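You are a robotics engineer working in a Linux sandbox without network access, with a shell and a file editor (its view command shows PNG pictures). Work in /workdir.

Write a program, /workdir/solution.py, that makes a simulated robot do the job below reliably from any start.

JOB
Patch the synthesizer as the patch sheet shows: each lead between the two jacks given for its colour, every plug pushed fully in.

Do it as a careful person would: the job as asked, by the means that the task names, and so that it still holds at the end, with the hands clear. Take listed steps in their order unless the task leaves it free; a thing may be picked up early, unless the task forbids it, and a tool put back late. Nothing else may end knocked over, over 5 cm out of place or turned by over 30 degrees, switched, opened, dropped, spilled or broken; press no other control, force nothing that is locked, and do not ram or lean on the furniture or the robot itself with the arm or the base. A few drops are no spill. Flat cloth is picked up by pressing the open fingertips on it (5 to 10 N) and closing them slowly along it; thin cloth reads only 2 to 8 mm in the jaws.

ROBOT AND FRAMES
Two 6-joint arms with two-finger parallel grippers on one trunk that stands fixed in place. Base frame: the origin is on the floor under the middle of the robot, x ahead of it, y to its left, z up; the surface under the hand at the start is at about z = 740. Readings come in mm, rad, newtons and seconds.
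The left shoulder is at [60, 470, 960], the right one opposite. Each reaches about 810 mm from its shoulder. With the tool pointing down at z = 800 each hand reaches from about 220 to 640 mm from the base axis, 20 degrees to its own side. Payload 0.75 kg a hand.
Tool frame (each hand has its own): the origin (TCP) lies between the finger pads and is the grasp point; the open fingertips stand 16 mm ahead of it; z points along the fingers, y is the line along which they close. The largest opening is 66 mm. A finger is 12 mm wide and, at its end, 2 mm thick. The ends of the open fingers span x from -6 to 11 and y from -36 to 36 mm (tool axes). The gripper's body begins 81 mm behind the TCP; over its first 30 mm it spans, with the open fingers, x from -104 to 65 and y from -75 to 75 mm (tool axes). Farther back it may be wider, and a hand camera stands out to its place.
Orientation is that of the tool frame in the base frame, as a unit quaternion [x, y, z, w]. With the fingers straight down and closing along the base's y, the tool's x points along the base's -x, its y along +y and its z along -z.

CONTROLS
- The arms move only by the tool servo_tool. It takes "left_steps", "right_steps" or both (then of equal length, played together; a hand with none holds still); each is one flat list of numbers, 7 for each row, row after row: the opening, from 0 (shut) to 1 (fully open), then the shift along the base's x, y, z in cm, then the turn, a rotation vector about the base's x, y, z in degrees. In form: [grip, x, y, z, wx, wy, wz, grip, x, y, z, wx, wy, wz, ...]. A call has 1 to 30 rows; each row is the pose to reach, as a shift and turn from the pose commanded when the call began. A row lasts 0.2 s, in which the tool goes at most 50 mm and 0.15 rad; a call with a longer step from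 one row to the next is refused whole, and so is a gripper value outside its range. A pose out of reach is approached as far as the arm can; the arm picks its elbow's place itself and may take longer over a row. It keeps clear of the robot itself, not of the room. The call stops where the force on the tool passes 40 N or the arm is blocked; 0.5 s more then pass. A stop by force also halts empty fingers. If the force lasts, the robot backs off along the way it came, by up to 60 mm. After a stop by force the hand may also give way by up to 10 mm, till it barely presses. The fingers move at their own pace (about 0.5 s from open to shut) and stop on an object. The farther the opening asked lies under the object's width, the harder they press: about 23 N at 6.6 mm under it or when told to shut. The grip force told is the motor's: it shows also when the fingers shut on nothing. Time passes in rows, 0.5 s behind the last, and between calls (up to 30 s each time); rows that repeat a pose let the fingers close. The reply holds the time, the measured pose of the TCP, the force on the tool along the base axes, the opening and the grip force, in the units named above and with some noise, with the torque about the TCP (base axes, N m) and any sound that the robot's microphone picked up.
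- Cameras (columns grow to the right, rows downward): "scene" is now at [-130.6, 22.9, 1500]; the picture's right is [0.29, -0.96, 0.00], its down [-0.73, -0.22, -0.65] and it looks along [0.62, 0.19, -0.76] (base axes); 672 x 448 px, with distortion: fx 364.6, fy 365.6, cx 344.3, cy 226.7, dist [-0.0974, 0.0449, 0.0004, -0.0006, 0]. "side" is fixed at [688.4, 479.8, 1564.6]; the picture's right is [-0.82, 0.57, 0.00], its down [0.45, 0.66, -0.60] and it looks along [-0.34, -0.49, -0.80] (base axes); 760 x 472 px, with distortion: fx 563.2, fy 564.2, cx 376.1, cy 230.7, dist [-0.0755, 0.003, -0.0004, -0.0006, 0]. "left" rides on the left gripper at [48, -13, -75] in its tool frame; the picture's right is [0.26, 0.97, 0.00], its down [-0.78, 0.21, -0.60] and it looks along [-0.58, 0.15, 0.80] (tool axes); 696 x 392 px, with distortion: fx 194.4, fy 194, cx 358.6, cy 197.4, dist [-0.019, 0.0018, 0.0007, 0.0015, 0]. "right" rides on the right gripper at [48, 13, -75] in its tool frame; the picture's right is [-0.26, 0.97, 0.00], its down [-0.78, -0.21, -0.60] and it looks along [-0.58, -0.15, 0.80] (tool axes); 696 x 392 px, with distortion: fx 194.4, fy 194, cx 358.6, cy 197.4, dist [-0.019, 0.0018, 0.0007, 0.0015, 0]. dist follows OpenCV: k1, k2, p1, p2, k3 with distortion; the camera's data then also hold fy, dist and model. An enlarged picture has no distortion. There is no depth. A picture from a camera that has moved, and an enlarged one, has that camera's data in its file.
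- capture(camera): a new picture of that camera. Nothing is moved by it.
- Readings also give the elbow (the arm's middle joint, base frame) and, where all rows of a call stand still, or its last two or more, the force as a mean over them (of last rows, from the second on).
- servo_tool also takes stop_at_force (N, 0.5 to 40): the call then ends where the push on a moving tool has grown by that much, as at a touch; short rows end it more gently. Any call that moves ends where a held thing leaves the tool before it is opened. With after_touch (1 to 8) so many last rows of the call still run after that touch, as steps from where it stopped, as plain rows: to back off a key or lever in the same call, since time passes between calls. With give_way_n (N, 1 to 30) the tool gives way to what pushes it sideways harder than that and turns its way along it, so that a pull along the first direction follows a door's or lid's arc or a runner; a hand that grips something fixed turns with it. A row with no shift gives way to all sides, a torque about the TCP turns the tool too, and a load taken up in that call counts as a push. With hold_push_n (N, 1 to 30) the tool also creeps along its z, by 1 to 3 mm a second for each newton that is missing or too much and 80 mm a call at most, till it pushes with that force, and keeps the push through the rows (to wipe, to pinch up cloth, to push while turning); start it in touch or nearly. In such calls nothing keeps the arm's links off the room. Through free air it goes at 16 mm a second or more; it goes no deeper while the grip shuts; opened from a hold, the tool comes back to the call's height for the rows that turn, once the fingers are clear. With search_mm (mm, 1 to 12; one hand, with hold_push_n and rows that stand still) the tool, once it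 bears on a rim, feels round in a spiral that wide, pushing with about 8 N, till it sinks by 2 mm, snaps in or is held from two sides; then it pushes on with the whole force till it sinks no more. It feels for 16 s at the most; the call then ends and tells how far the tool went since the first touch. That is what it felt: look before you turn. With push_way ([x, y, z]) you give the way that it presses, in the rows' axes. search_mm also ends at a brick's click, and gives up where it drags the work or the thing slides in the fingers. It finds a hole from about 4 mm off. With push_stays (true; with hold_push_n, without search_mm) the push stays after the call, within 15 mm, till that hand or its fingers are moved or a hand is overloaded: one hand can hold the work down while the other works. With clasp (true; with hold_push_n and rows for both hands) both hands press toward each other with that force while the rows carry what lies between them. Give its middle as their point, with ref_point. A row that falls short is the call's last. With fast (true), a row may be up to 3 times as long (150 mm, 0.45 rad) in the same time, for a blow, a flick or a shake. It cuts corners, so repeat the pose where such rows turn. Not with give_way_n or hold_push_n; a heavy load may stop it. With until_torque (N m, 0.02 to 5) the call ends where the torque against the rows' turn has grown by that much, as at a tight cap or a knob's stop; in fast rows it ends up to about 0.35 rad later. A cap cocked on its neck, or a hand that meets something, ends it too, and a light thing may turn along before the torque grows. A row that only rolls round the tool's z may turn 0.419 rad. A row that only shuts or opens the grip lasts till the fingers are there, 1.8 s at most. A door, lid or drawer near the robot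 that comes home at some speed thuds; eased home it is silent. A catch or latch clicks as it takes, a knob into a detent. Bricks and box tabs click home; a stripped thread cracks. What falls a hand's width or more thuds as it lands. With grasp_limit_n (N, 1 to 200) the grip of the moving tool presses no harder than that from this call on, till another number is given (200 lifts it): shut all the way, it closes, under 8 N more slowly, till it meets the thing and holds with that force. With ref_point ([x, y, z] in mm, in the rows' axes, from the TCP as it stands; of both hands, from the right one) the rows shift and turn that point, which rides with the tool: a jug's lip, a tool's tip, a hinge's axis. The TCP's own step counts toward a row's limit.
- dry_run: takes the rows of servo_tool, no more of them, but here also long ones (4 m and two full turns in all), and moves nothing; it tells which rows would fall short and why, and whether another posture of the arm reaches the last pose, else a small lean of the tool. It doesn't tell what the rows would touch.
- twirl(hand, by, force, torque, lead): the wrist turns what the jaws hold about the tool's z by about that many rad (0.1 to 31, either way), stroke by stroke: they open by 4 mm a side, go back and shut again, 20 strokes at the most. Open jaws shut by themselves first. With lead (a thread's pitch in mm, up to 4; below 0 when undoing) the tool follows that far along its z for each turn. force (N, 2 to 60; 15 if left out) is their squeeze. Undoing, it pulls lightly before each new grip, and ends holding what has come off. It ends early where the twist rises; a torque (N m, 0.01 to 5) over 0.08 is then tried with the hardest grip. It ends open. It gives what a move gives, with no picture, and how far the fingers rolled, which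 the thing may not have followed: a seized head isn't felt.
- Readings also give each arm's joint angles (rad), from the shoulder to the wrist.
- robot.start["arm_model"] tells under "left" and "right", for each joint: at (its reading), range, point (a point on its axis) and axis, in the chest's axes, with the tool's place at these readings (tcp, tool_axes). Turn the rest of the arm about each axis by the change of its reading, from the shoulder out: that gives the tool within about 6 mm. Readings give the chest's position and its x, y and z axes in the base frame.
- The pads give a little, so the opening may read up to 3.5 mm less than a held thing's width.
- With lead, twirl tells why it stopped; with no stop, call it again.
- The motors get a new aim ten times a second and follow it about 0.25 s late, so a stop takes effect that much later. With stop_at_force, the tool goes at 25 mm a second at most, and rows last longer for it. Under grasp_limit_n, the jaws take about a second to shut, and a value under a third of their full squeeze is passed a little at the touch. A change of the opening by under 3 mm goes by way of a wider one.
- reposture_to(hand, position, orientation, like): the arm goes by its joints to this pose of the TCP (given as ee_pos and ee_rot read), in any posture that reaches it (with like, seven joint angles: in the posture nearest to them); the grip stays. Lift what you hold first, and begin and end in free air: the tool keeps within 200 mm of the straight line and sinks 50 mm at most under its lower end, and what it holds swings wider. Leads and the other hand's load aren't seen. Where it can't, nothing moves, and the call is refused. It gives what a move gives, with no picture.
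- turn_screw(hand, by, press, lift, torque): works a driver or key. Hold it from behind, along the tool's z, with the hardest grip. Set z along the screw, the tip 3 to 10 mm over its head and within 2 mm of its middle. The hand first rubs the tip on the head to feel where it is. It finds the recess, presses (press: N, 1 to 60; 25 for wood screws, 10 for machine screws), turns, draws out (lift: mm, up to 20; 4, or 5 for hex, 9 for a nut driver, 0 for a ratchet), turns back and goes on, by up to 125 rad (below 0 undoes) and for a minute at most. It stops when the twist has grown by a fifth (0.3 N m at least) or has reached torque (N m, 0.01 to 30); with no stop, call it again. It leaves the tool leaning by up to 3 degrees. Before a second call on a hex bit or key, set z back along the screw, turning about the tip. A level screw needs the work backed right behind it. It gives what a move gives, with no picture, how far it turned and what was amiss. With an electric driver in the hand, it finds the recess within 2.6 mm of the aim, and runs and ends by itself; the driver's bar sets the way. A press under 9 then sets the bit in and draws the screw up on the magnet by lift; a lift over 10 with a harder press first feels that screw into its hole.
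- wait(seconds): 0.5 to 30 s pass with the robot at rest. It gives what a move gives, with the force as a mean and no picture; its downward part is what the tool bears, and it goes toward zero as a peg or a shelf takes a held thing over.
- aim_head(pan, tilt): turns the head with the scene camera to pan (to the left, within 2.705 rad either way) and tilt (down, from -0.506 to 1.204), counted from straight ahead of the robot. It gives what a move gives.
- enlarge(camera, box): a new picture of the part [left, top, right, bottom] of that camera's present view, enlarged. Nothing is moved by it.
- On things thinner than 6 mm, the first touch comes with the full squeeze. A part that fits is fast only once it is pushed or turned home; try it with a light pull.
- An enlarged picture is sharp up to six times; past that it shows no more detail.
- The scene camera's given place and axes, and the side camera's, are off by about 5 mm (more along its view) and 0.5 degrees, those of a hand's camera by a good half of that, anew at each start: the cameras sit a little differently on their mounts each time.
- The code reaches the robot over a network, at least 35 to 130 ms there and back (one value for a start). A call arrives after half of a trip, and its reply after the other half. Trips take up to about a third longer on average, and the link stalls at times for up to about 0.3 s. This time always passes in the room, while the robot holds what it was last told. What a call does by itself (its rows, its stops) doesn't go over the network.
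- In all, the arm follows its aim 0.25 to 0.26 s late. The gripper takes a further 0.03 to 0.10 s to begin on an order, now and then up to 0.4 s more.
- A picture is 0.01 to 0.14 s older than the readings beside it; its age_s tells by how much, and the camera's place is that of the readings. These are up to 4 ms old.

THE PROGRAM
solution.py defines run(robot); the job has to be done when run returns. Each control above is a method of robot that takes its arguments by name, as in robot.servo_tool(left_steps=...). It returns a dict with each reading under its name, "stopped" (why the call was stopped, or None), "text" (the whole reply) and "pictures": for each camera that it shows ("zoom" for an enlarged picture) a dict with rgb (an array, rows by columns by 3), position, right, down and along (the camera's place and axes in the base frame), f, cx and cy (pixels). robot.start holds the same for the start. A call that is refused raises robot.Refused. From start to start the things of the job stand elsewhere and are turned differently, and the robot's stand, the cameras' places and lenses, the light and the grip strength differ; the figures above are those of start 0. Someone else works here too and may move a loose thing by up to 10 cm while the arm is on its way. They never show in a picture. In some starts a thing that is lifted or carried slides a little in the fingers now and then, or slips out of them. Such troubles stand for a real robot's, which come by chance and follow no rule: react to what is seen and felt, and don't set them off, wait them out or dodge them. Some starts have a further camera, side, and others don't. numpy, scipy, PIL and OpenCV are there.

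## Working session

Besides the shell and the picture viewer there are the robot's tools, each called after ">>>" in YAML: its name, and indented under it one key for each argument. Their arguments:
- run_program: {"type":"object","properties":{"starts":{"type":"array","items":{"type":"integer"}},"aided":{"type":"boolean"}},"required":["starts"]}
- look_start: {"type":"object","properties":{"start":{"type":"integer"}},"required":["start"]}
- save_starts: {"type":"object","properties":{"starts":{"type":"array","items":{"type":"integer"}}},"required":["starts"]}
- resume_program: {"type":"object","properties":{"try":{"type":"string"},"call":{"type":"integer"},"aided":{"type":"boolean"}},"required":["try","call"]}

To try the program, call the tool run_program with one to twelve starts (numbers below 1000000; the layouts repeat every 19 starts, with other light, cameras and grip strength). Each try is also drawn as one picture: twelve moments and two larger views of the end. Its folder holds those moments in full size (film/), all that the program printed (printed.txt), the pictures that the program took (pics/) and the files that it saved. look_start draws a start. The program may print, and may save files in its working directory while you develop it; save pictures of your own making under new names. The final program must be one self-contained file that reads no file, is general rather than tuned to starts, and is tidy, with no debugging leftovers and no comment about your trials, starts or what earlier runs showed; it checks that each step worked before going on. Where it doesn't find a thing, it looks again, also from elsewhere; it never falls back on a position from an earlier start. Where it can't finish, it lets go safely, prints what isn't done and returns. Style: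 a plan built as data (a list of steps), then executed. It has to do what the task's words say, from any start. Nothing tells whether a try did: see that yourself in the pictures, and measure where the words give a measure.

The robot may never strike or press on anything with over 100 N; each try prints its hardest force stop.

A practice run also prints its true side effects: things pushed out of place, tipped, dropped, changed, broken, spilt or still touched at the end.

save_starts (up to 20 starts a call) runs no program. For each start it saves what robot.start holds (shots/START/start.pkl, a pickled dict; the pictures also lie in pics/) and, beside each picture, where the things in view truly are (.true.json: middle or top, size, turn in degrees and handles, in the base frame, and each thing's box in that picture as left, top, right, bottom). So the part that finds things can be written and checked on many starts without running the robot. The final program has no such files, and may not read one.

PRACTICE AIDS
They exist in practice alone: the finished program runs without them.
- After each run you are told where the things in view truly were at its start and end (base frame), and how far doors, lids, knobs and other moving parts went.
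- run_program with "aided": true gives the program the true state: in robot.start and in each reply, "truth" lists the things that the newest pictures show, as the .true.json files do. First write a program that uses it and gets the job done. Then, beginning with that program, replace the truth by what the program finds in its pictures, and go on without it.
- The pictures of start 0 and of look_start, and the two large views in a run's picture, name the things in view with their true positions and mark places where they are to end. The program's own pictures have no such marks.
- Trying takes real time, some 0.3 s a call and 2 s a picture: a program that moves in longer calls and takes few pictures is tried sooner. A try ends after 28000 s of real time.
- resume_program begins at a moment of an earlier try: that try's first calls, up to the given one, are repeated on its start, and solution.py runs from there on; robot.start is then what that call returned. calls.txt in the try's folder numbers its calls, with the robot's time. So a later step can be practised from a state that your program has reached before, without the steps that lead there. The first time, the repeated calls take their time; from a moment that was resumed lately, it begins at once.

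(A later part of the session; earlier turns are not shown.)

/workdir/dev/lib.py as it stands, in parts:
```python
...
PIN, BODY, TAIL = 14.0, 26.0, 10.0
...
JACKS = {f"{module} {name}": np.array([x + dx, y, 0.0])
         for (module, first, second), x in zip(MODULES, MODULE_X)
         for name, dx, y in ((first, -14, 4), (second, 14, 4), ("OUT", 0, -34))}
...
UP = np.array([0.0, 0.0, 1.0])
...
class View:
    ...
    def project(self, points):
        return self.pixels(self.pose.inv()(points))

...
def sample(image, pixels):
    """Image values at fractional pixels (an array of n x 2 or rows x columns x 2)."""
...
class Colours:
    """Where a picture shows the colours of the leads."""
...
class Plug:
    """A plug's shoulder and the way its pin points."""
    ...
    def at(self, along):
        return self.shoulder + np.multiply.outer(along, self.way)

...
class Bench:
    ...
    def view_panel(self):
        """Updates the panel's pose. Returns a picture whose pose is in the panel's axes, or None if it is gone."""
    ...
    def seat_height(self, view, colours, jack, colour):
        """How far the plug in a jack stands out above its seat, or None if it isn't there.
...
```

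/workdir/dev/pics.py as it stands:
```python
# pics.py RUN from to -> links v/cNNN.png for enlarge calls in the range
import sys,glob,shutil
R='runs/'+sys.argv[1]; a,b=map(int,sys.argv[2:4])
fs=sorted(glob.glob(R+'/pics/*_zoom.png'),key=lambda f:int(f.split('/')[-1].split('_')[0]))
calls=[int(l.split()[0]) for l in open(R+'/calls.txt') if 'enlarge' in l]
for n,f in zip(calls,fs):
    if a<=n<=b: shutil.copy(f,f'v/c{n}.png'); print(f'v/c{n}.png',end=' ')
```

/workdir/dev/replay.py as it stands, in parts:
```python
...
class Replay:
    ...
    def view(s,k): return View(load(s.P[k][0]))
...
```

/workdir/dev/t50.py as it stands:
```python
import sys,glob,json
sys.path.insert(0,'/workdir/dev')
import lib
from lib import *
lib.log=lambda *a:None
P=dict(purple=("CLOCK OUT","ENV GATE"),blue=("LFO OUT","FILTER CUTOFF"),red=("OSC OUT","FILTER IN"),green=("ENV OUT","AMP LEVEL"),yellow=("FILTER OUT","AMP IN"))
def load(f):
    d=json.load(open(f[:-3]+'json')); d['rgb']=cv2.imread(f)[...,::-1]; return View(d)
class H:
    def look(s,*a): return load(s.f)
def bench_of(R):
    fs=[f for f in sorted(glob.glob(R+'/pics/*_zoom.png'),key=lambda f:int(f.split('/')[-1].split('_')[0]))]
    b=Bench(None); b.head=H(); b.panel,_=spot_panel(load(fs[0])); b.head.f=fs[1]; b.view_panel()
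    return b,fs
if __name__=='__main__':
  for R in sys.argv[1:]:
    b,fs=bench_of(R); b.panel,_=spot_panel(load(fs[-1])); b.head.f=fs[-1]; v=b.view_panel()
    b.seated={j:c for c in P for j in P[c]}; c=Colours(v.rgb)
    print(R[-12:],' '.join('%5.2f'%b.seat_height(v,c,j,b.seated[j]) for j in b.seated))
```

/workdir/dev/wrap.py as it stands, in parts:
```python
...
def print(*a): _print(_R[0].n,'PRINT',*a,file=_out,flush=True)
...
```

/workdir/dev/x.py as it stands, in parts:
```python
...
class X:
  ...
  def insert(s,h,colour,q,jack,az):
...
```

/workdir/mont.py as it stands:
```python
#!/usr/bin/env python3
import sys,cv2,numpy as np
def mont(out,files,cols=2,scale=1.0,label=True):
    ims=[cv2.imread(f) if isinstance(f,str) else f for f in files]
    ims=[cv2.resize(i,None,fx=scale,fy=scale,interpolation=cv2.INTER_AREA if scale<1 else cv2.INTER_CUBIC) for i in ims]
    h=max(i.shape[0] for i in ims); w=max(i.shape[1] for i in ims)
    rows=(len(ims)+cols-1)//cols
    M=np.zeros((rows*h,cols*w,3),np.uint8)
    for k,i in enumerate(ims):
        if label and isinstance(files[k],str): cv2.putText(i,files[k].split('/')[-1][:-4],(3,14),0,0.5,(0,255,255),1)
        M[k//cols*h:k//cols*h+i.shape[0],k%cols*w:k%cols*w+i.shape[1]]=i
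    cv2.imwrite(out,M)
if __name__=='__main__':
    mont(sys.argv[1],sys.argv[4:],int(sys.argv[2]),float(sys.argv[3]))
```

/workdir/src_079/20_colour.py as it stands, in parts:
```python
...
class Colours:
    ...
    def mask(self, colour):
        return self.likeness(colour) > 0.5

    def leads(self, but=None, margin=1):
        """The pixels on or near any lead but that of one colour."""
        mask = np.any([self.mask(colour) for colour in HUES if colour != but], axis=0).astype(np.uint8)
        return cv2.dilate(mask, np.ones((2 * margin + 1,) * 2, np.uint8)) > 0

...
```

View /workdir/v/gate.png

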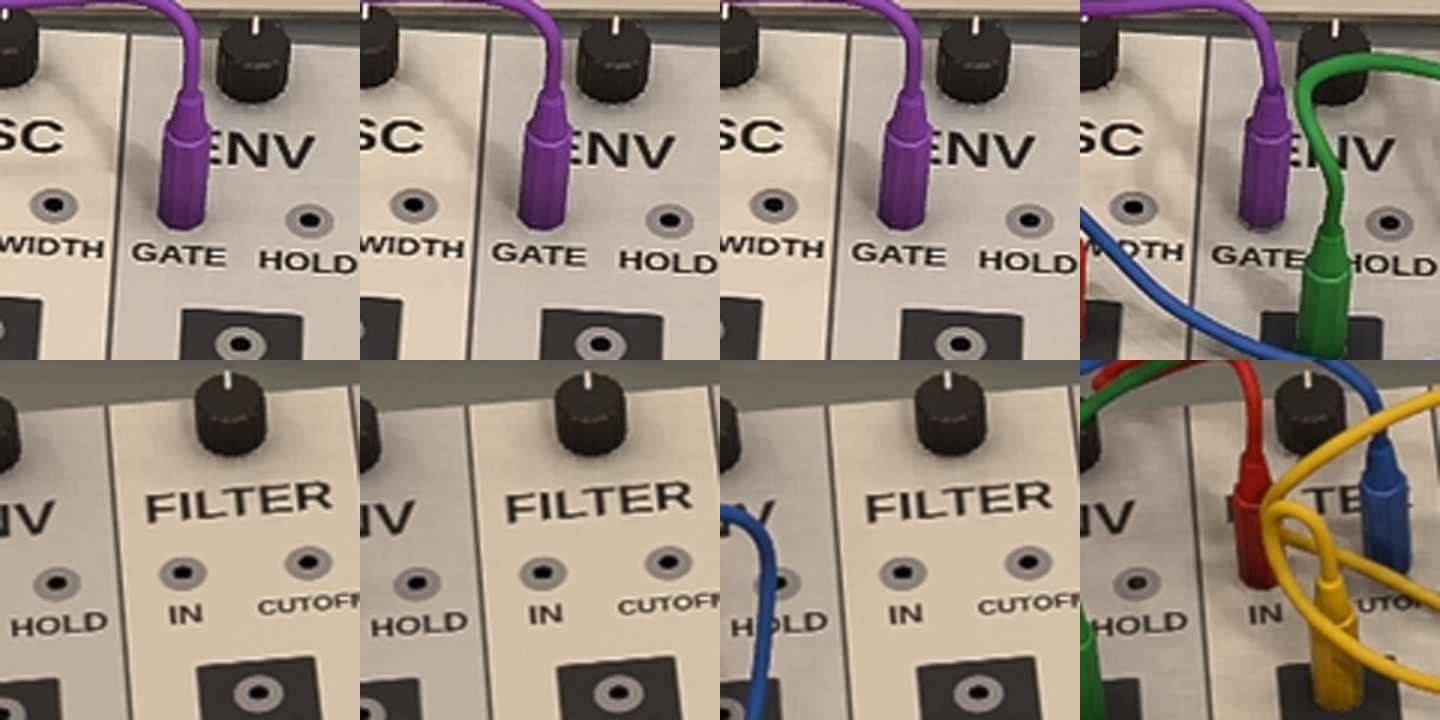

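```bash
cd /workdir && cat src/65_pick.py | grep -v '#DEV'; grep -v '#DEV' src/60_grasp.py
```

```text
# ---------------------------------------------------------------- picking a plug up

def spot_plug(hand, colour, plug, far):
    """Where the hand's camera shows a resting plug to be, by the hand's own readings."""
    guess = plug.moved(hand.pose.inv())
    sight = Sight(hand, colour, guess.middle, 2.2 if far else 3)
    seen = sight.search(guess, 30) if far else sight.plug(guess)
    if seen is None:
        raise Setback(f"the {colour} plug is not where it was")
    return sight.tempered(seen, guess, 0.4 if far else 1).moved(hand.pose)


class Approach:
    """Brings the open fingers round a resting plug, looking after each move.

    tilts holds the sets of tilts to choose another grasp from, the preferred set first.
    """

    def __init__(self, hand, bench, colour, plug, grasp, tilts):
        self.hand, self.bench, self.colour, self.grasp, self.tilts = hand, bench, colour, grasp, tilts
        self.planned = self.found = plug
        self.floor = -np.inf

    def levelled(self, middle):
        """A plug like the found one, round a middle; one that lies nearly flat is taken to lie flat."""
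        way = unit(self.found.way * [1, 1, self.found.way[2] < -0.2])
        return Plug(middle + way * BODY / 2, way)

    def pose(self, back):
        return grasp_pose(self.grasp.held, self.grasp.side, self.levelled(self.found.middle), back)

    def look(self, far=False):
        found = spot_plug(self.hand, self.colour, self.found, far)
        ray = found.middle - self.hand.pose(self.hand.mount.t)
        self.found = found.moved(Pose(t=ray / ray[2] * max(self.floor - found.middle[2], 0)))

    def grasp_stands(self):
        """Chooses the grasp anew if the plug lies otherwise than planned. Returns whether the hand is turned for it."""
        hand, planned = self.hand, self.planned
        shift = (self.found.middle - planned.middle) * [1, 1, 0]
        astray = np.linalg.norm(shift) > 16 or min(hand.chain.ease(self.pose(back)) for back in (0, 20)) < 0.4
        way = self.levelled(planned.middle).way
        if astray or angle_between(way, planned.way) > 10:
            rise = resting_height(way) - resting_height(planned.way)
            self.planned = self.levelled(planned.middle + astray * shift + rise * UP)
            grasps = (best_grasp(hand, self.bench, self.planned, tilts, near=hand.pose) for tilts in self.tilts)
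            self.grasp = next(filter(None, grasps), None)
            if self.grasp is None:
                raise Setback(f"the {hand.name} hand has no room at the {self.colour} plug")
        return hand.pose.turn_to(self.pose(0)) < 22

    def step(self, backs, limits):
        """Moves on toward the plug and looks. Returns the miss as a share of its limits: aside, deep and along."""
        hand, held = self.hand, self.grasp.held
        hand.move(*map(self.pose, backs), pace=4 + backs[-1] / 4)
        if backs[-1] == 0 and hand.touches():
            self.floor = min(hand.pose(held.middle)[2] + 0.5, self.found.middle[2] + 6)
        self.look()
        target = self.pose(backs[-1])
        miss = (hand.pose.inv()(target(held.middle)) - held.middle) @ axes(held.way, ACROSS)
        return max(*np.abs(miss) / limits, hand.pose.turn_to(target) / 9)

    def draw_near(self):
        hand, hover = self.hand, self.pose(60)
        hand.grip = LOOK_OPENING
        hand.travel(hand.raised(hover, hover.t[2] + 90), hover)
        self.look(far=True)
        miss = np.inf
        for allowed in (1, 1, 1, 1, 2, 2, 2, 2):
            if not self.grasp_stands():
                hand.travel(hand.raised(hand.pose, self.pose(45).t[2]), self.pose(55), pace=15)
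                self.look(far=True)
                miss = np.inf
            elif miss < allowed and hand.pose.turn_to(self.pose(0)) < 9 * allowed:
                return
            else:
                hand.grip = PICK_OPENING
                miss = self.step([20], [3, 6, 5])
        raise Setback(f"the fingers do not come to rest over the {self.colour} plug")

    def run(self):
        """Returns the plug between the fingers, in the tool's axes."""
        hand, backs = self.hand, [13, 0]
        self.draw_near()
        for allowed in (1, 1, 1.4, 2, 2):
            if self.step(backs, [3, 2.8, 2]) < allowed:
                hand.ease_off()
                return self.found.moved(hand.pose.inv())
            backs = [7, 0] if hand.touches() else [0]
        raise Setback(f"the fingers do not come to rest round the {self.colour} plug")


def pick(hand, bench, colour, plug, grasp, tilts):
    """Grasps a plug under the hand camera's eye and lifts it. Returns it in the tool's axes."""
    seen = Approach(hand, bench, colour, plug, grasp, tilts).run()
    hand.set_grip(0)
    if not hand.holds_plug():
        raise Setback(f"the fingers did not close on the {colour} plug alone")
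    return lift_plug(hand, colour, Plug(seen.shoulder * [1, 0, 1], seen.way * [1, 0, 1]))


def swivel(hand, colour, held, poses):
    """Presses the held plug on the table through some poses, the fingers loose. Returns it as it is held then."""
    hand.travel(hand.raised(hand.pose, PANEL_Z + 70), hand.raised(poses[0], TABLE_Z + 90), pace=20)
    hand.move(poses[0].shifted(3 * UP), pace=10)
    if np.linalg.norm(hand.pose.t - poses[0].t) > 15:
        raise Setback(f"something keeps the {colour} plug off the table")
    hand.grip = hand.opening - 1.5
    for pose in poses[1:]:
        hand.press(pose, GRIP_POINT, -5 * UP)
    hand.set_grip(0)
    return lift_plug(hand, colour, swivelled(held))


def rake(hand, colour, plug, raking):
    """Draws a plug that can't be grasped into the open."""
    hand.grip = RELEASE_OPENING
    hand.travel(hand.raised(raking.over, raking.over.t[2] + 90), raking.over)
    shift = (spot_plug(hand, colour, plug, far=True).middle - plug.middle) * [1, 1, 0]
    hand.set_grip(0)
    hand.move(raking.start.toward(raking.over, 0.3).shifted(shift))
    for pose in (raking.start, raking.end):
        hand.press(pose.shifted(shift), FINGERTIPS, -3 * UP)
    hand.move(hand.pose.shifted(20 * UP))


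def draw_out(hand, bench, colour, plug):
    """Draws a held lead nearly level from under the synthesizer, unless that would drag it over other things."""
    outward, length = bench.outward(plug.middle), 265
    foot = plug.middle - outward
    x = np.clip(length * unit(outward)[0], bench.edge + 50 - foot[0], 0)
    y = np.copysign(np.sqrt(max(length ** 2 - x ** 2, 0)), foot[1] - bench.panel.t[1])
    pose = Pose(hand.pose.R, foot + [x, y, 70])
    litter = bench.litter((plug.middle + pose.t) / 2, 100, but=colour)
    if litter < 0.005 and awkwardness(hand, bench, [pose], 0) < np.inf:
        hand.travel(pose, pace=12)


def lift_plug(hand, colour, held):
    hand.lift(20)
    hand.move(hand.raised(hand.pose, hand.pose.t[2] + 30), pace=10)
    return check_held(hand, colour, held)


def check_held(hand, colour, held, sight=None):
    """The held plug, as known so far and as the hand's camera shows it now.

    One that has swung out of sight is taken to be held the other way round.
    """
    if not hand.holds_plug():
        raise Setback(f"the {colour} plug slipped out of the fingers")
    sight = sight or Sight(hand, colour, held.middle, 3)
    seen, unmoved = sight.plug(held), sight.fit(held, [0.01, 0.3, 0.3, 0.3, 0.01])
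    if unmoved.misfit == np.inf and (seen is None or seen.misfit > 0.4):
        return held_plug(180)
    if seen is None:
        return held
    if seen.misfit < 0.6 * unmoved.misfit:
        return sight.tempered(seen, held)
    return sight.tempered(seen, held, 0.5) if seen.misfit < min(1.1 * unmoved.misfit, 0.3) else unmoved
# ---------------------------------------------------------------- choosing grasps and stances

Grasp = namedtuple("Grasp", "cost held side")
Stance = namedtuple("Stance", "cost facing")
Raking = namedtuple("Raking", "cost over start end")

ACROSS = np.array([0.0, 1.0, 0.0])
TOWARD_CAMERA = unit([0.45, 0.0, -0.89])
HOVER = np.array([-10.0, 0.0, 24.0])
FINGERTIPS = np.array([2.7, 0.0, 16.0])
GRIP_POINT, GRIP_ALONG = np.array([1.0, 0.0, 11.8]), 15.0

# A held plug's tilt from the tool's x toward its z, in degrees. Near the usual one the hand can plug it in while its
# camera sees the jack. From farther off it can be swivelled there; held the other way round, it can only be moved.
USUAL_TILT = 35
PLUGGING_TILTS = (35, 30, 40, 45, 25)
SWIVELLING_TILTS = (*PLUGGING_TILTS, 15, 5, -5, -15, -25, 55, 65)
MOVING_TILTS = (*SWIVELLING_TILTS, 180, 195, 210)


def held_plug(tilt=USUAL_TILT, roll=0):
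    """A plug in the tool's axes, as deep between the fingertips as a table allows them when they roll round it."""
    way = np.array([np.cos(np.radians(tilt)), 0, np.sin(np.radians(tilt))])
    up = np.sign(way[0]) * np.array([way[2], 0, -way[0]])
    depth = min((corner - GRIP_POINT) @ up for corner in FINGER_EDGES[2]) + PLUG_HALF
    return Plug(GRIP_POINT + (depth - max(abs(roll) / 6, 1.5 * (tilt < 20))) * up + GRIP_ALONG * way, way)


def tilt_of(held):
    return np.degrees(np.arctan2(held.way[2], held.way[0]))


def fit_for_plugging(held, leeway=21):
    return abs(tilt_of(held) - USUAL_TILT) < leeway


def swivelled(held):
    """How a plug is about to be held once it has been swivelled."""
    return held_plug(np.clip(tilt_of(held), 23, 38))


def grasp_pose(held, side, plug, back=0.0):
    """The tool's pose with a plug where it is to be held, closing along side; or so far back from there."""
    R = axes(plug.way, side) @ axes(held.way, ACROSS).T
    return Pose(R, plug.middle + R @ (back * TOWARD_CAMERA - held.middle))


def level_side(held, plug):
    return np.sign(held.way[0]) * unit(np.cross(plug.way - [1e-3, 0, 0], UP))


def level_pose(held, plug):
    return grasp_pose(held, level_side(held, plug), plug)


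def awkwardness(hand, bench, poses, opening):
    """A cost for going to the last of these poses through the others; infinite where the hand can't."""
    ease = np.inf
    for pose in poses[::-1]:
        ease = min(ease, hand.chain.ease(pose))
        if ease < 0.7:
            return np.inf
    clearance = min(bench.clearance(hand, pose, opening) for pose in poses)
    return 3 / ease ** 2 + max(10 - clearance, 0) ** 2 / 25 if clearance > 0 else np.inf


def best_grasp(hand, bench, plug, tilts, rolls=None, near=None):
    """The easiest grasp of a plug, if need be one that is turned little from the pose near; or None."""
    flat = plug.way[2] > -0.2
    best = Grasp(np.inf, None, None)
    for tilt, roll in product(tilts, rolls or sorted(range(-18, 19, 6) if flat else range(-165, 181, 15), key=abs)):
        held = held_plug(tilt, roll * flat)
        side = rotation(np.radians(roll) * plug.way) @ level_side(held, plug)
        poses = [grasp_pose(held, side, plug, back) for back in (60, 25, 0)]
        unusual = abs(tilt - USUAL_TILT)
        cost = min((unusual / 6.5) ** 2, 6 + unusual / 30) + (side[2] / (0.12 if flat else 0.5)) ** 2
        cost += near.turn_to(poses[0]) / 20 if near else 0
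        if cost < best.cost and poses[0].R[2, 2] < -0.3:
            cost += awkwardness(hand, bench, poses, PICK_OPENING)
            best = min(best, Grasp(cost, held, side), key=lambda grasp: grasp.cost)
    return best if best.held else None


def best_raking(hand, bench, plug):
    """The easiest way to set the shut fingertips behind a plug and draw it away from the synthesizer; or None."""
    away, rakings = unit(bench.outward(plug.middle)), []
    for behind, lean, sense in product((8, 5, 2), (0, 0.3, 0.55, 0.7), (1, -1)):
        R = axes(-UP - lean * away, sense * np.cross(UP, away))
        start = Pose(R, plug.middle - behind * away - 3 * UP - R @ FINGERTIPS)
        poses = [start.shifted(40 * UP + 15 * away), start, start.shifted(50 * away)]
        rakings.append(Raking(8 - behind + awkwardness(hand, bench, poses, 0), *poses))
    best = min(rakings, key=lambda raking: raking.cost)
    return best if best.cost < np.inf else None


def upright(held, tip):
    """The tool's pose, facing along x, with its plug pointing down and the plug's tip at a place."""
    R = axes(-UP, [1, 0, 0]) @ axes(held.way, UP).T
    return Pose(R, tip - R @ held.tip)


def jack_axes(jack, facing):
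    return Pose(rotation(facing * UP), JACKS[jack])


def best_stance(hand, bench, held, colour, jack):
    """The easiest way to face a jack with a held plug, as an angle in the panel's axes; or None."""
    held, stances = held if fit_for_plugging(held) else swivelled(held), []
    for aside in range(-70, 71, 5):
        frame = bench.panel @ jack_axes(jack, np.radians(90 + aside))
        poses = [frame @ upright(held, tip) for tip in (HOVER, -PIN * UP)]
        cost = (aside / 35) ** 2 + awkwardness(hand, bench, poses, RELEASE_OPENING)
        if cost < np.inf:
            cost += bench.tangle(poses[-1], {**bench.seated, jack: colour})
        stances.append(Stance(cost, np.radians(90 + aside)))
    return min(stances) if min(stances).cost < np.inf else None


def laying_start(pose, held):
    """Where a hanging lead has to begin, so that it is laid out behind its plug on the way to a pose."""
    return pose.shifted(-150 * pose.R @ held.way + 285 * UP)


def best_place(bench, anchor, cost_of):
    """The best place for a plug to lie, by what its lead would come to lie on and by a further cost; or None.

    anchor is where the lead's other end is plugged in, if it is. A free lead is kept in front of the synthesizer,
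    off the table's edge and off the things to either side.
    """
    places = []
    for x, y, angle in product(range(-350, 351, 50), range(-210, -119, 30), np.radians(range(0, 360, 30))):
        plug = Plug([x, y, TABLE_Z + PLUG_HALF - PANEL_Z], heading(angle)).moved(bench.panel)
        cost = 40 * bench.litter(plug.middle, 35) + 15 * bench.litter(plug.at(-110), 60)
        if anchor is None:
            cost += max(y + 140, y - 220 * np.sin(angle) + 140, 0) / 15
            cost += max(bench.edge + 115 - plug.at([0, -220])[:, 0].min(), 0) ** 2 / 200
            cost += max(abs(x) - 200, abs(x - 250 * np.cos(angle)) - 200, 0) ** 2 / 300
        else:
            away = (plug.shoulder - anchor) * [1, 1, 0]
            cost += ((np.linalg.norm(away) - 135) / 20) ** 2 + (angle_between(away, plug.way) / 25) ** 2
        places.append((cost, plug))
    best = (np.inf, None)
    for cost, plug in sorted(places, key=lambda place: place[0]):
        if cost < best[0]:
            best = min(best, (cost + cost_of(plug), plug), key=lambda place: place[0])
    return best[1]


def best_swivelling(hand, bench, held, anchor):
    """The poses through which the hand leans back, as far as it can, with a held plug flat on the table; or None."""
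    first, last = (tilt_of(held), 40) if tilt_of(held) < USUAL_TILT else (30, 30)
    helds = [held_plug(tilt) for tilt in np.linspace(first, last, int((last - first) / 14) + 2)]

    def cost_of(plug):
        poses = [level_pose(helds[end], plug).shifted(rise * UP) for end, rise in product((0, -1), (80, 3))]
        return awkwardness(hand, bench, poses, RELEASE_OPENING)

    place = best_place(bench, anchor, cost_of)
    return place and [level_pose(each, place) for each in helds]


def best_laying(hand, bench, held, anchor, takers, shunned):
    """The pose in which to lay a held plug down so that one of the takers can grasp it for plugging, or None.

    The plug of an anchored lead is leant on its pin, and may fall flat. A free lead has to be drawn out
    all the way, or it would curl toward the table's edge. Poses near the shunned ones are avoided.
    """
    def resting(plug):
        return plug if anchor is None else Plug(plug.shoulder + 6 * UP, plug.way - 0.7 * UP)

    def regrasping(plug):
        grasps = [best_grasp(taker, bench, plug, [35, 25, 5, -15], [0]) for taker in takers]
        return min([grasp.cost for grasp in grasps if grasp] + [20])

    def cost_of(plug):
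        pose = level_pose(held, resting(plug))
        cost = awkwardness(hand, bench, [pose.shifted(80 * UP), pose.shifted(6 * UP)], PICK_OPENING)
        if cost == np.inf:
            return cost
        if anchor is None:
            start = laying_start(pose, held)
            cost += (np.linalg.norm(hand.raised(start).t - start.t) / 15) ** 2
        cost += 10 * sum(np.linalg.norm(pose.t - other.t) < 60 for other in shunned)
        return cost + regrasping(plug) + regrasping(resting(plug))

    place = best_place(bench, anchor, cost_of)
    return place and level_pose(held, resting(place)).shifted(3 * UP)
```

```bash
cd /workdir && python3 mont.py v/m.png 4 0.55 $(python3 dev/pics.py 079_start379 476 501)
cat > dev/t85.py <<'E'
import sys
sys.path.insert(0,'dev')
from t50 import *
R=sys.argv[1]; b,fs=bench_of(R)
calls=[int(l.split()[0]) for l in open(R+'/calls.txt') if 'enlarge' in l]
panel=b.panel; f0=json.load(open(fs[1][:-3]+'json'))['f']; out={}
for n,f in zip(calls,fs):
    d=json.load(open(f[:-3]+'json'))
    if n>40 and abs(d['f']-f0)<40 and d['position'][2]>1300 and d['position'][0]<100:
        v=load(f)
        if np.linalg.norm(v.project(b.panel.t)-v.size/2)>25: continue
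        b.head.f=f; view=b.view_panel()
        if view:
            C=Colours(view.rgb); h={j:b.seat_height(view,C,j,c) for c in P for j in P[c]}
            b.seated.update({j:c for c in P for j in P[c] if h[j] is not None})
            out[n]={j:(None if h[j] is None else round(float(h[j]),2)) for j in b.seated}
json.dump(out,open('/tmp/h_'+R.split('/')[-1]+'.json','w'))
E
nproc; time (ls -d runs/079_* runs/077_* runs/074_* | OMP_NUM_THREADS=1 OPENBLAS_NUM_THREADS=1 timeout 100 xargs -P $(nproc) -n1 python3 dev/t85.py); ls /tmp/h_*.json | wc -l
```

```text
2
8
real	1m40.006s
user	2m49.861s
sys	0m1.139s
```

View /workdir/v/m.png

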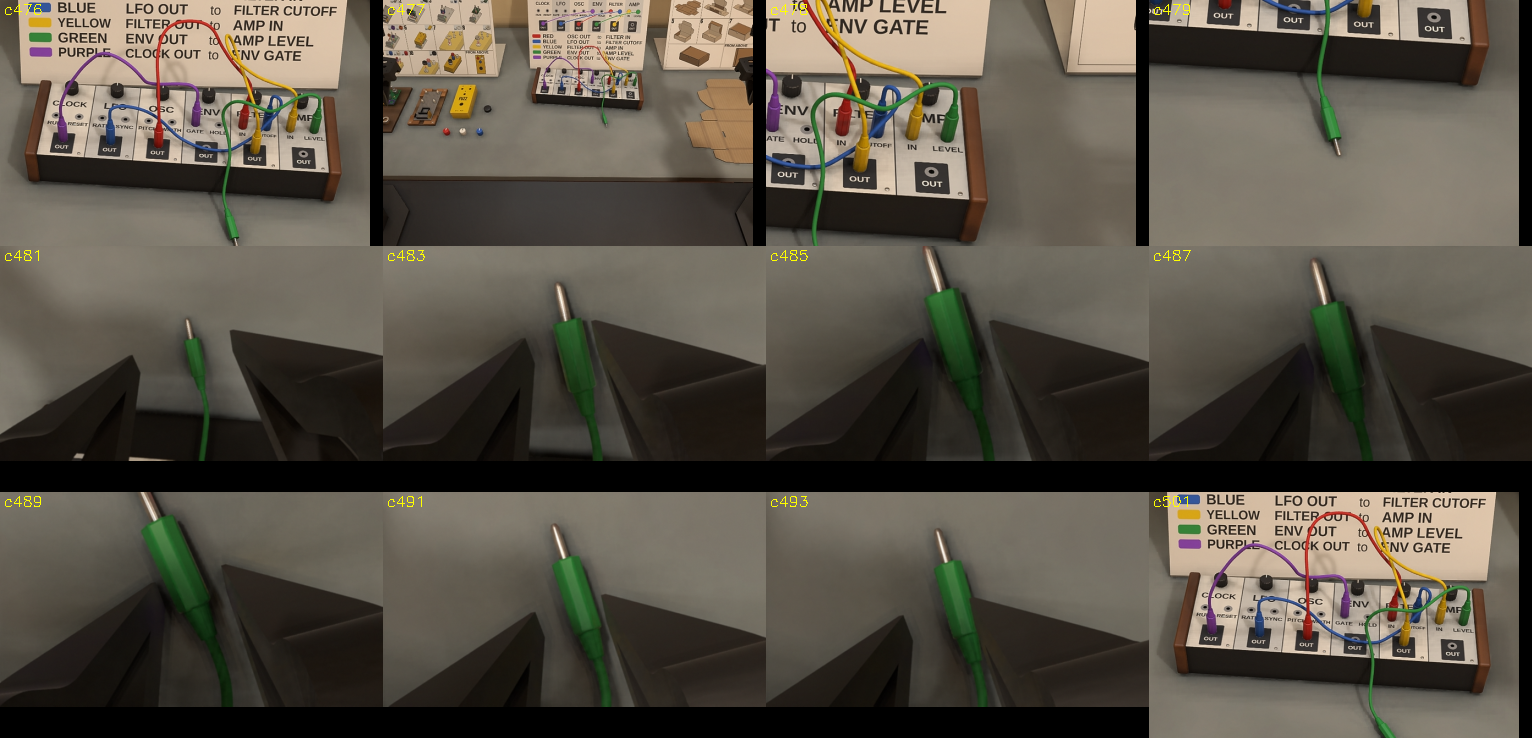

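```bash
cd /workdir && cat > dev/t86.py <<'E'
import json,glob,numpy as np
for f in sorted(glob.glob('/tmp/h_*.json')):
    d=json.load(open(f)); print(f[7:-5])
    S={}
    for n in d:
        for j,h in d[n].items(): S.setdefault(j,[]).append(h)
    for j,s in S.items():
        v=[h for h in s if h is not None]
        if None in s or max(v)-min(v)>0.45: print('   ',j,s[:14])
    print('    first',{j[:3]+j[-3:]:s[0] for j,s in sorted(S.items(),key=lambda k:('OUT' in k[0],k[0]))})
E
python3 dev/t86.py; grep -v '#DEV' src/55_bench.py | sed -n 1,122p; grep -n "def fit_plug" -A50 src/30_plug.py
```

```text
074_start340
    ENV GATE [-0.55, -0.5, -0.5, -0.92, -0.67, -0.54, -0.47, -0.52, -0.54, -0.56, -0.53]
    first {'AMP IN': -0.86, 'AMPVEL': -0.79, 'ENVATE': -0.55, 'FILOFF': -0.49, 'FIL IN': -0.69, 'CLOOUT': 0.45, 'ENVOUT': 0.82, 'FILOUT': 0.01, 'LFOOUT': 0.05, 'OSCOUT': 0.22}
074_start341
    ENV GATE [-0.63, -0.69, -0.74, -0.75, -0.75, -0.75, -0.97, -1.09, -0.9, -0.91, -0.9, -0.29]
    first {'AMP IN': -0.6, 'AMPVEL': -0.85, 'ENVATE': -0.63, 'FILOFF': -0.73, 'FIL IN': -0.75, 'CLOOUT': 0.53, 'ENVOUT': 0.08, 'FILOUT': 0.17, 'LFOOUT': 0.24, 'OSCOUT': 0.38}
074_start342
    first {'AMP IN': -0.9, 'AMPVEL': -0.54, 'ENVATE': -0.47, 'FILOFF': -0.67, 'FIL IN': -0.62, 'CLOOUT': -0.13, 'ENVOUT': 0.05, 'FILOUT': 0.2, 'LFOOUT': 0.08, 'OSCOUT': 0.05}
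074_start343
    FILTER OUT [0.05, 0.54, 0.51, 0.51, 0.51]
    first {'AMP IN': -0.68, 'AMPVEL': -0.66, 'ENVATE': -0.56, 'FILOFF': -0.71, 'FIL IN': -0.59, 'CLOOUT': 0.2, 'ENVOUT': 0.49, 'FILOUT': 0.05, 'LFOOUT': 0.29, 'OSCOUT': 0.57}
074_start344
    first {'AMP IN': -0.59, 'AMPVEL': -0.68, 'ENVATE': -0.52, 'FILOFF': -0.53, 'FIL IN': -0.88, 'CLOOUT': 0.26, 'ENVOUT': 0.59, 'FILOUT': 0.2, 'LFOOUT': 0.49, 'OSCOUT': 0.19}
074_start345
    OSC OUT [-0.02, 0.15, 0.35, 0.42, 0.45]
    first {'AMP IN': -0.71, 'AMPVEL': -0.53, 'ENVATE': -0.46, 'FIL IN': -0.75, 'CLOOUT': -0.06, 'ENVOUT': 0.3, 'FILOUT': 0.42, 'LFOOUT': 0.48, 'OSCOUT': -0.02}
074_start346
    FILTER OUT [0.47, 0.49, 1.25, 0.53]
    first {'AMP IN': -0.66, 'AMPVEL': -0.54, 'ENVATE': -0.37, 'FILOFF': -0.57, 'FIL IN': -0.53, 'CLOOUT': 0.28, 'ENVOUT': 0.51, 'FILOUT': 0.47, 'LFOOUT': 0.44, 'OSCOUT': -0.03}
074_start347
    ENV GATE [-0.66, -0.56, -0.54, -0.6, -0.47, -0.22, -0.15, -0.14, -0.14, -0.18, -0.22]
    first {'AMP IN': -0.7, 'AMPVEL': -0.46, 'ENVATE': -0.66, 'FILOFF': -0.47, 'FIL IN': -0.51, 'CLOOUT': 0.26, 'ENVOUT': 0.26, 'FILOUT': 0.25, 'LFOOUT': 0.59, 'OSCOUT': 0.16}
# ---------------------------------------------------------------- the bench, as the cameras show it

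Loose = namedtuple("Loose", "plug crowding")


class Eye:
    """A camera that stands still for now, where the robot reads it or at a pose that is better known."""

    def __init__(self, robot, camera, pose=None):
        self.robot, self.camera = robot, camera
        self.view = View(robot.capture(camera=camera)["pictures"][camera])
        self.view.pose = pose or self.view.pose

    def look(self, point, width):
        """A picture round a point, about this wide there."""
        zoom = self.view.size[0] / self.view.scale_at(point) / width
        view = enlarged(self.robot, self.camera, self.view.size, self.view.project(point), np.clip(zoom, 1.2, 6))
        view.pose = self.view.pose
        return view

    def tied_to(self, panel):
        """The same camera, shifted so that it sees the panel where the scene camera does."""
        seen, likeness = spot(self.view, self.view.grey, drawn_panel, PANEL_HALF + 10, [panel], PANEL_HALF + 50)
        if likeness > 0.4:
            self.view.pose = self.view.pose.shifted(panel.t - seen.t)
        return self


def hand_points(opening):
    """Points on the hand's surface, and how far each lies from the fingertips."""
    def span(a, b):
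        return np.linspace(a, b, int(abs(b - a) / 14) + 2)

    points = []
    for z in np.r_[16:-30:-6, -30:-77:-12]:
        x0, x1, y0, y1 = (np.interp(z, FINGER_SECTIONS[:, 0], column) for column in FINGER_SECTIONS.T[1:])
        points += [(x, side * (y + opening / 2), z) for x, y, side in product(span(x0, x1), (y0, y1), (1, -1))]
    for block in HAND_BLOCKS:
        points += product(*(span(*ends) for ends in block))
    points = np.array(points)
    return points, np.hypot(points[:, 0], points[:, 2] - 16)


HAND_POINTS = {opening: hand_points(opening) for opening in (0, RELEASE_OPENING, PICK_OPENING)}


def gap_to_posts(points, posts):
    """Each point's distance from the nearest upright block, given as x, y, half its width and depth, and its top."""
    posts = np.array(posts, float)[:, None]
    beyond = np.concatenate([np.abs(points[:, :2] - posts[..., :2]) - posts[..., 2:4],
                             points[:, 2:] - posts[..., 4:]], -1)
    return (np.linalg.norm(np.maximum(beyond, 0), axis=-1) + np.minimum(beyond.max(-1), 0)).min(0)


class Bench:
    """Where the synthesizer, the sheet and the leads are, which jacks hold a plug, and which of those stand proud."""

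    def __init__(self, robot):
        self.robot = robot
        self.panel = self.picture = self.diagram = self.head = None
        self.overview = self.leads = self.edge = None
        self.seated, self.proud, self.trapped = {}, {}, []

    def turn_head(self, pan):
        self.robot.aim_head(pan=pan, tilt=0.9)
        self.head = Eye(self.robot, "scene")

    def find_panel(self):
        """Finds the panel anew; the first time, it keeps a picture of it to know it by."""
        for pan in (0.0, 0.4, -0.4):
            self.turn_head(pan)
            self.panel, likeness = spot_panel(self.head.look(TABLE_MIDDLE + [0, 500 * pan, 0], 1000))
            view = self.view_panel() if likeness > 0.4 else None
            if view:
                return view
        raise Setback("the synthesizer is not in view")

    def view_panel(self):
        """Updates the panel's pose. Returns a picture whose pose is in the panel's axes, or None if it is gone."""
        view = self.head.look(self.panel.t, 440)
        camera = self.panel.inv() @ view.pose
        picture = drawn_panel(PRINT_SCALE) if self.picture is None else self.picture
        change, agree = track_panel(view, Pose(), camera, picture, np.array([5, 5, 8, 0.5, 0.5, 2]), (12, 4, 3),
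                                    Colours(view.rgb).leads(margin=2))
        if agree < 12:
            return None
        self.panel = level_panel(view, change @ camera)
        view.pose = change @ camera
        if self.picture is None:
            grid = view.project(panel_grid(PRINT_SCALE)).astype(np.float32)
            self.picture = cv2.remap(view.grey, grid, None, cv2.INTER_CUBIC)
        return view

    def find_edge(self):
        """Notes how near to the robot the table shows, along the base's x."""
        view = self.head.look(TABLE_MIDDLE, 1150)
        xs = np.arange(self.panel.t[0] - 160, 150, -2)
        strips = [[(x, y, TABLE_Z) for x in xs] for y in range(-300, 301, 20)]
        grey = np.median(sample(view.grey, view.project(strips)), 0)
        self.edge = xs[np.argmin(grey[3:] - grey[:-3])]

    def overhangs(self, colour):
        """Whether a lead reaches the table's front edge, over which its own weight may draw it."""
        view = self.head.look([self.edge + 60, 0, TABLE_Z], 800)
        strip = panel_grid(1, (8, 340)) + [self.edge + 10, 0, TABLE_Z + CABLE_RADIUS]
        shown = sample(Colours(view.rgb).mask(colour).astype(np.float32), view.project(strip)).sum()
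        return shown > 12

    def read_patch(self):
        patch = {}
        for aside, width in ((0, 700), (-150, 700), (150, 700), (0, 1000)):
            found, diagram = read_sheet(self.head.look(self.panel([aside, 220, 90]), width))
            if len(found) > len(patch):
                patch, self.diagram = found, diagram
            if len(patch) == len(HUES):
                break
        return patch

    def seat_height(self, view, colours, jack, colour):
        """How far the plug in a jack stands out above its seat, or None if it isn't there.

        A plug that is known to have gone in may be hidden by others; any other has to show clearly.
50:def fit_plug(view, cover, guess, normal, spread, hidden=None):
51-    """Fits the plug's outline to cover, all in the camera's axes.
52-
53-    spread tells how sure the guess is: along normal, sideways and lengthwise (mm), then in its
54-    turn about normal and its tilt toward it (degrees). The misfit is the outline's mean error in mm.
55-    """
56-    start = Pose(axes(guess.way, normal), guess.middle)
57-    scale = view.focal[0] / max(start.t[2], 40.0)
58-    usable = np.ones(cover.shape, bool) if hidden is None else ~hidden
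59-
60-    def surroundings(x, width, stride=1):
61-        """The usable pixels up to a width round the plug, and how far each lies outside it."""
62-        frame = start.nudged(x)
63-        ends = view.pixels(frame([[0, 0, BODY / 2], [0, 0, -BODY / 2 - TAIL - 2.5]]))
64-        low = np.clip(ends.min(0) - 8 * scale - width, 0, view.size - 1).astype(int)
65-        high = np.clip(ends.max(0) + 8 * scale + width, 0, view.size - 1).astype(int)
66-        pixels = np.mgrid[low[0]:high[0] + 1:stride, low[1]:high[1] + 1:stride].reshape(2, -1).T
67-        pixels = pixels[((pixels - ends[1]) @ (ends[0] - ends[1]) >= 0) & usable[pixels[:, 1], pixels[:, 0]]]
68-        return pixels, outline_distance(view, frame, pixels)
69-
70-    def hide_clutter(x):
71-        """Leaves out where more of the same colour lies against the outline. Returns that share of the outline."""
72-        pixels, outside = surroundings(x, 0)
73-        clutter = np.zeros(cover.shape, bool)
74-        clutter[pixels[:, 1], pixels[:, 0]] = outside > 1.5 * scale + 1
75-        near = cv2.distanceTransform(np.uint8(~clutter | (cover < 0.5)), cv2.DIST_L2, 3) < 2.5 * scale + 2
76-        usable[near] = False
77-        return np.average(near[pixels[:, 1], pixels[:, 0]], weights=(np.abs(outside) < 1) + 1e-6)
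78-
79-    def settle(x, blur, roll, rounds):
80-        stride = int(blur)
81-        pixels, outside = surroundings(x, 3 * blur, stride)
82-        pixels = pixels[np.abs(outside) < 3 * blur]
83-        if len(pixels) * stride ** 2 < 25 * scale * 6 * blur:
84-            return x, np.inf
85-        seen = (cv2.GaussianBlur(cover, (0, 0), np.sqrt(blur ** 2 - 1)) if blur > 1.2 else cover)
86-        seen = seen[pixels[:, 1], pixels[:, 0]]
87-
88-        def misses(y):
89-            return 0.5 - 0.5 * np.tanh(0.85 * (outline_distance(view, start.nudged(y), pixels) - y[6]) / blur) - seen
90-
91-        x = robust_fit(misses, x, [*spread, roll, 0.1], 0.25, rounds)
92-        return x, (np.sqrt(np.mean(misses(x) ** 2)) * 4.6 * blur + max(abs(x[6]) - 1.3, 0)) / scale
93-
94-    x = np.zeros(7)
95-    for blur in (2.0, 1.0, 0.4):
96-        x, misfit = settle(x, max(1.1, blur * scale), 0.01, 3)
97-    if scale > 3 and misfit < 1.5:
98-        tries = [settle(x + [0, 0, 0, 0, 0, roll, 0], 1.1, 30, 3) for roll in (-15, 0, 15)]
99-        x, misfit = settle(min(tries, key=lambda found: found[1])[0], 1.1, 30, 3)
100-    if 0.3 < misfit < 1.2:
```

```bash
cd /workdir && grep -v '#DEV' src/20_colour.py | head -70; cat > dev/t87.py <<'E'
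import sys
sys.path.insert(0,'dev')
from t50 import *
R='runs/079_start388'; b,fs=bench_of(R)
calls=[int(l.split()[0]) for l in open(R+'/calls.txt') if 'enlarge' in l]
lib.log=print
for n,f in zip(calls,fs):
    if n in (375,441,480,483):
        b.head.f=f; view=b.view_panel(); C=Colours(view.rgb); b.seated={'FILTER IN':'red'}
        home=Plug(JACKS['FILTER IN'],-UP); spine=view.project(home.at(np.linspace(-BODY,-8,10)))
        print(n,sample(C.mask('red').astype(np.float32),spine).round(1).ravel(),sample(C.leads(but='red').astype(np.float32),spine).round(1).ravel(),b.seat_height(view,C,'FILTER IN','red'))
E
python3 dev/t87.py; cat dev/resume2.py
```

```text
# ---------------------------------------------------------------- colours

def white_balanced(rgb):
    """The picture with the cast of its commonest near-grey taken out."""
    pixels = rgb[::4, ::4].reshape(-1, 3).astype(np.float32) + 1
    pixels = pixels[(pixels.max(1) < 250) & (pixels.mean(1) > 55)]
    casts = np.log(pixels[:, [0, 2]] / pixels[:, [1]])
    cast = np.array([0.05, -0.08])
    likely = np.exp(-((casts - cast) ** 2).sum(1) / 0.045)
    for width in (0.15, 0.1, 0.07, 0.05):
        weight = likely * np.exp(-((casts - cast) ** 2).sum(1) / (2 * width ** 2))
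        cast = (weight @ casts + 1e-6 * cast) / (weight.sum() + 1e-6)
    return (rgb / np.exp([cast[0], 0, cast[1]])).astype(np.float32)


class Colours:
    """Where a picture shows the colours of the leads."""

    def __init__(self, rgb):
        self.rgb = white_balanced(rgb)
        smooth = cv2.GaussianBlur(self.rgb, (0, 0), 0.6)
        self.hue, saturation, value = cv2.split(cv2.cvtColor(smooth, cv2.COLOR_RGB2HSV))
        self.saturation = saturation * value / (value + 5)

    def likeness(self, colour):
        """From 0 to 1, whatever the shade."""
        hue, width, least = HUES[colour]
        gap = (self.hue - hue + 180) % 360 - 180
        return np.clip(0.5 + (self.saturation * np.exp(-(gap / width) ** 4) - least) / 0.36, 0, 1)

    def mask(self, colour):
        return self.likeness(colour) > 0.5

    def leads(self, but=None, margin=1):
        """The pixels on or near any lead but that of one colour."""
        mask = np.any([self.mask(colour) for colour in HUES if colour != but], axis=0).astype(np.uint8)
        return cv2.dilate(mask, np.ones((2 * margin + 1,) * 2, np.uint8)) > 0

    def cover(self, colour):
        """The share of each pixel that has this colour: along an edge, the mix of what lies on either side."""
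        likeness = self.likeness(colour)
        mask = (likeness > 0.5).astype(np.float32)
        disc = cv2.getStructuringElement(cv2.MORPH_ELLIPSE, (5, 5))
        inner, outer = cv2.erode(mask, disc), cv2.erode(1 - mask, disc)
        front, back = (cv2.GaussianBlur(self.rgb * weight[..., None], (0, 0), 1.6)
                       / (cv2.GaussianBlur(weight, (0, 0), 1.6)[..., None] + 1e-9)
                       for weight in (inner + 1e-3 * mask, outer + 1e-3 * (1 - mask)))
        share = (((self.rgb - back) * (front - back)).sum(-1) + 60 * likeness) / (((front - back) ** 2).sum(-1) + 60)
        return cv2.GaussianBlur(np.clip(share, inner, 1 - outer).astype(np.float32), (0, 0), 0.5)
  panel agree 61 [-0.56553159  5.15343649 -5.50161669]
  seat FILTER IN [-0.28695449  0.0061754  -0.55808197] 0.57
375 [1.  1.  0.6 0.4 0.1 0.  0.  0.  0.  0.3] [0.  0.  0.  0.6 0.8 0.  0.2 0.3 0.5 0.7] -0.5580819679577189
  panel agree 54 [-0.62279538  5.17171825 -5.45823864]
  seat FILTER IN [-0.29931604  0.00649386 -0.55147563] 0.57
441 [1.  1.  0.7 0.4 0.2 0.1 0.  0.  0.  0.3] [0.  0.  0.3 0.5 0.8 0.6 0.1 0.3 0.5 0.7] -0.551475634079793
  panel agree 57 [-0.45466939  5.16090626 -5.45263878]
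480 [1.  1.  0.6 0.4 0.2 0.  0.  0.  0.  0.2] [0.  0.  0.  0.  0.  0.  0.2 0.3 0.5 0.8] None
  panel agree 57 [-0.53142343  5.16523721 -5.45317916]
483 [1.  1.  0.6 0.4 0.2 0.  0.  0.  0.3 0.3] [0.  0.  0.  0.  0.  0.  0.2 0.3 0.5 0.7] None
# usage: python3 dev/resume2.py 034_start152 NSEATED BODYFILE [cap]  (for runs of the final build)
import sys,pickle,base64,zlib,subprocess,os
sys.path.insert(0,'dev')
from t50 import *
R='runs/'+sys.argv[1]; b,fs=bench_of(R); cap=int(sys.argv[4]) if len(sys.argv)>4 else 620
s=pickle.load(open(f"shots/{R.split('start')[1]}/start.pkl",'rb'))
for k,p in s['pictures'].items(): p['rgb']=cv2.imencode('.jpg',p['rgb'],[1,96])[1].tobytes()
st=dict(start=s,picture=b.picture.astype(np.float16),seated=sys.argv[2].split(','))
blob=base64.b85encode(zlib.compress(pickle.dumps(st))).decode()
open('dev/state_blob.py','w').write(f'''import base64,zlib
CAP={cap}
_ST=pickle.loads(zlib.decompress(base64.b85decode("""{blob}""")))
for _p in _ST['start']['pictures'].values(): _p['rgb']=cv2.imdecode(np.frombuffer(_p['rgb'],np.uint8),1)
def _run(robot):
    global snap
    now=robot.wait(seconds=0.5); robot.start=_ST['start']; p=Patcher(robot); b=p.bench
    patch={{'red':('OSC OUT','FILTER IN'),'blue':('LFO OUT','FILTER CUTOFF'),'yellow':('FILTER OUT','AMP IN'),'green':('ENV OUT','AMP LEVEL'),'purple':('ENV GATE','CLOCK OUT')}}
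    for h in p.hands:
        h.take(now); h.aim,h.grip=h.joints+h.chain.friction(h.joints)[0],RELEASE_OPENING
    b.picture=_ST['picture'].astype(np.float32); b.head=Eye(robot,'scene'); b.panel=Pose(np.array({b.panel.R.tolist()}),{b.panel.t.tolist()})
    b.view_panel() or b.find_panel()
    b.seated={{j:c for c in patch for j in patch[c] if j in _ST['seated'] or c in _ST['seated']}}
    plan=make_plan(patch)
    def snap(): b.head.look(b.panel([0,-80,0]),420)
'''+''.join('    '+l for l in open(sys.argv[3])))
subprocess.run(['./build.sh','dev/wrap.py','dev/state_blob.py'])
```

>>> save_starts:
  starts: [379]

```text
shots/379: start.pkl, pics/000_scene.true.json, pics/000_right.true.json, pics/000_left.true.json, pics/000_side.true.json
```

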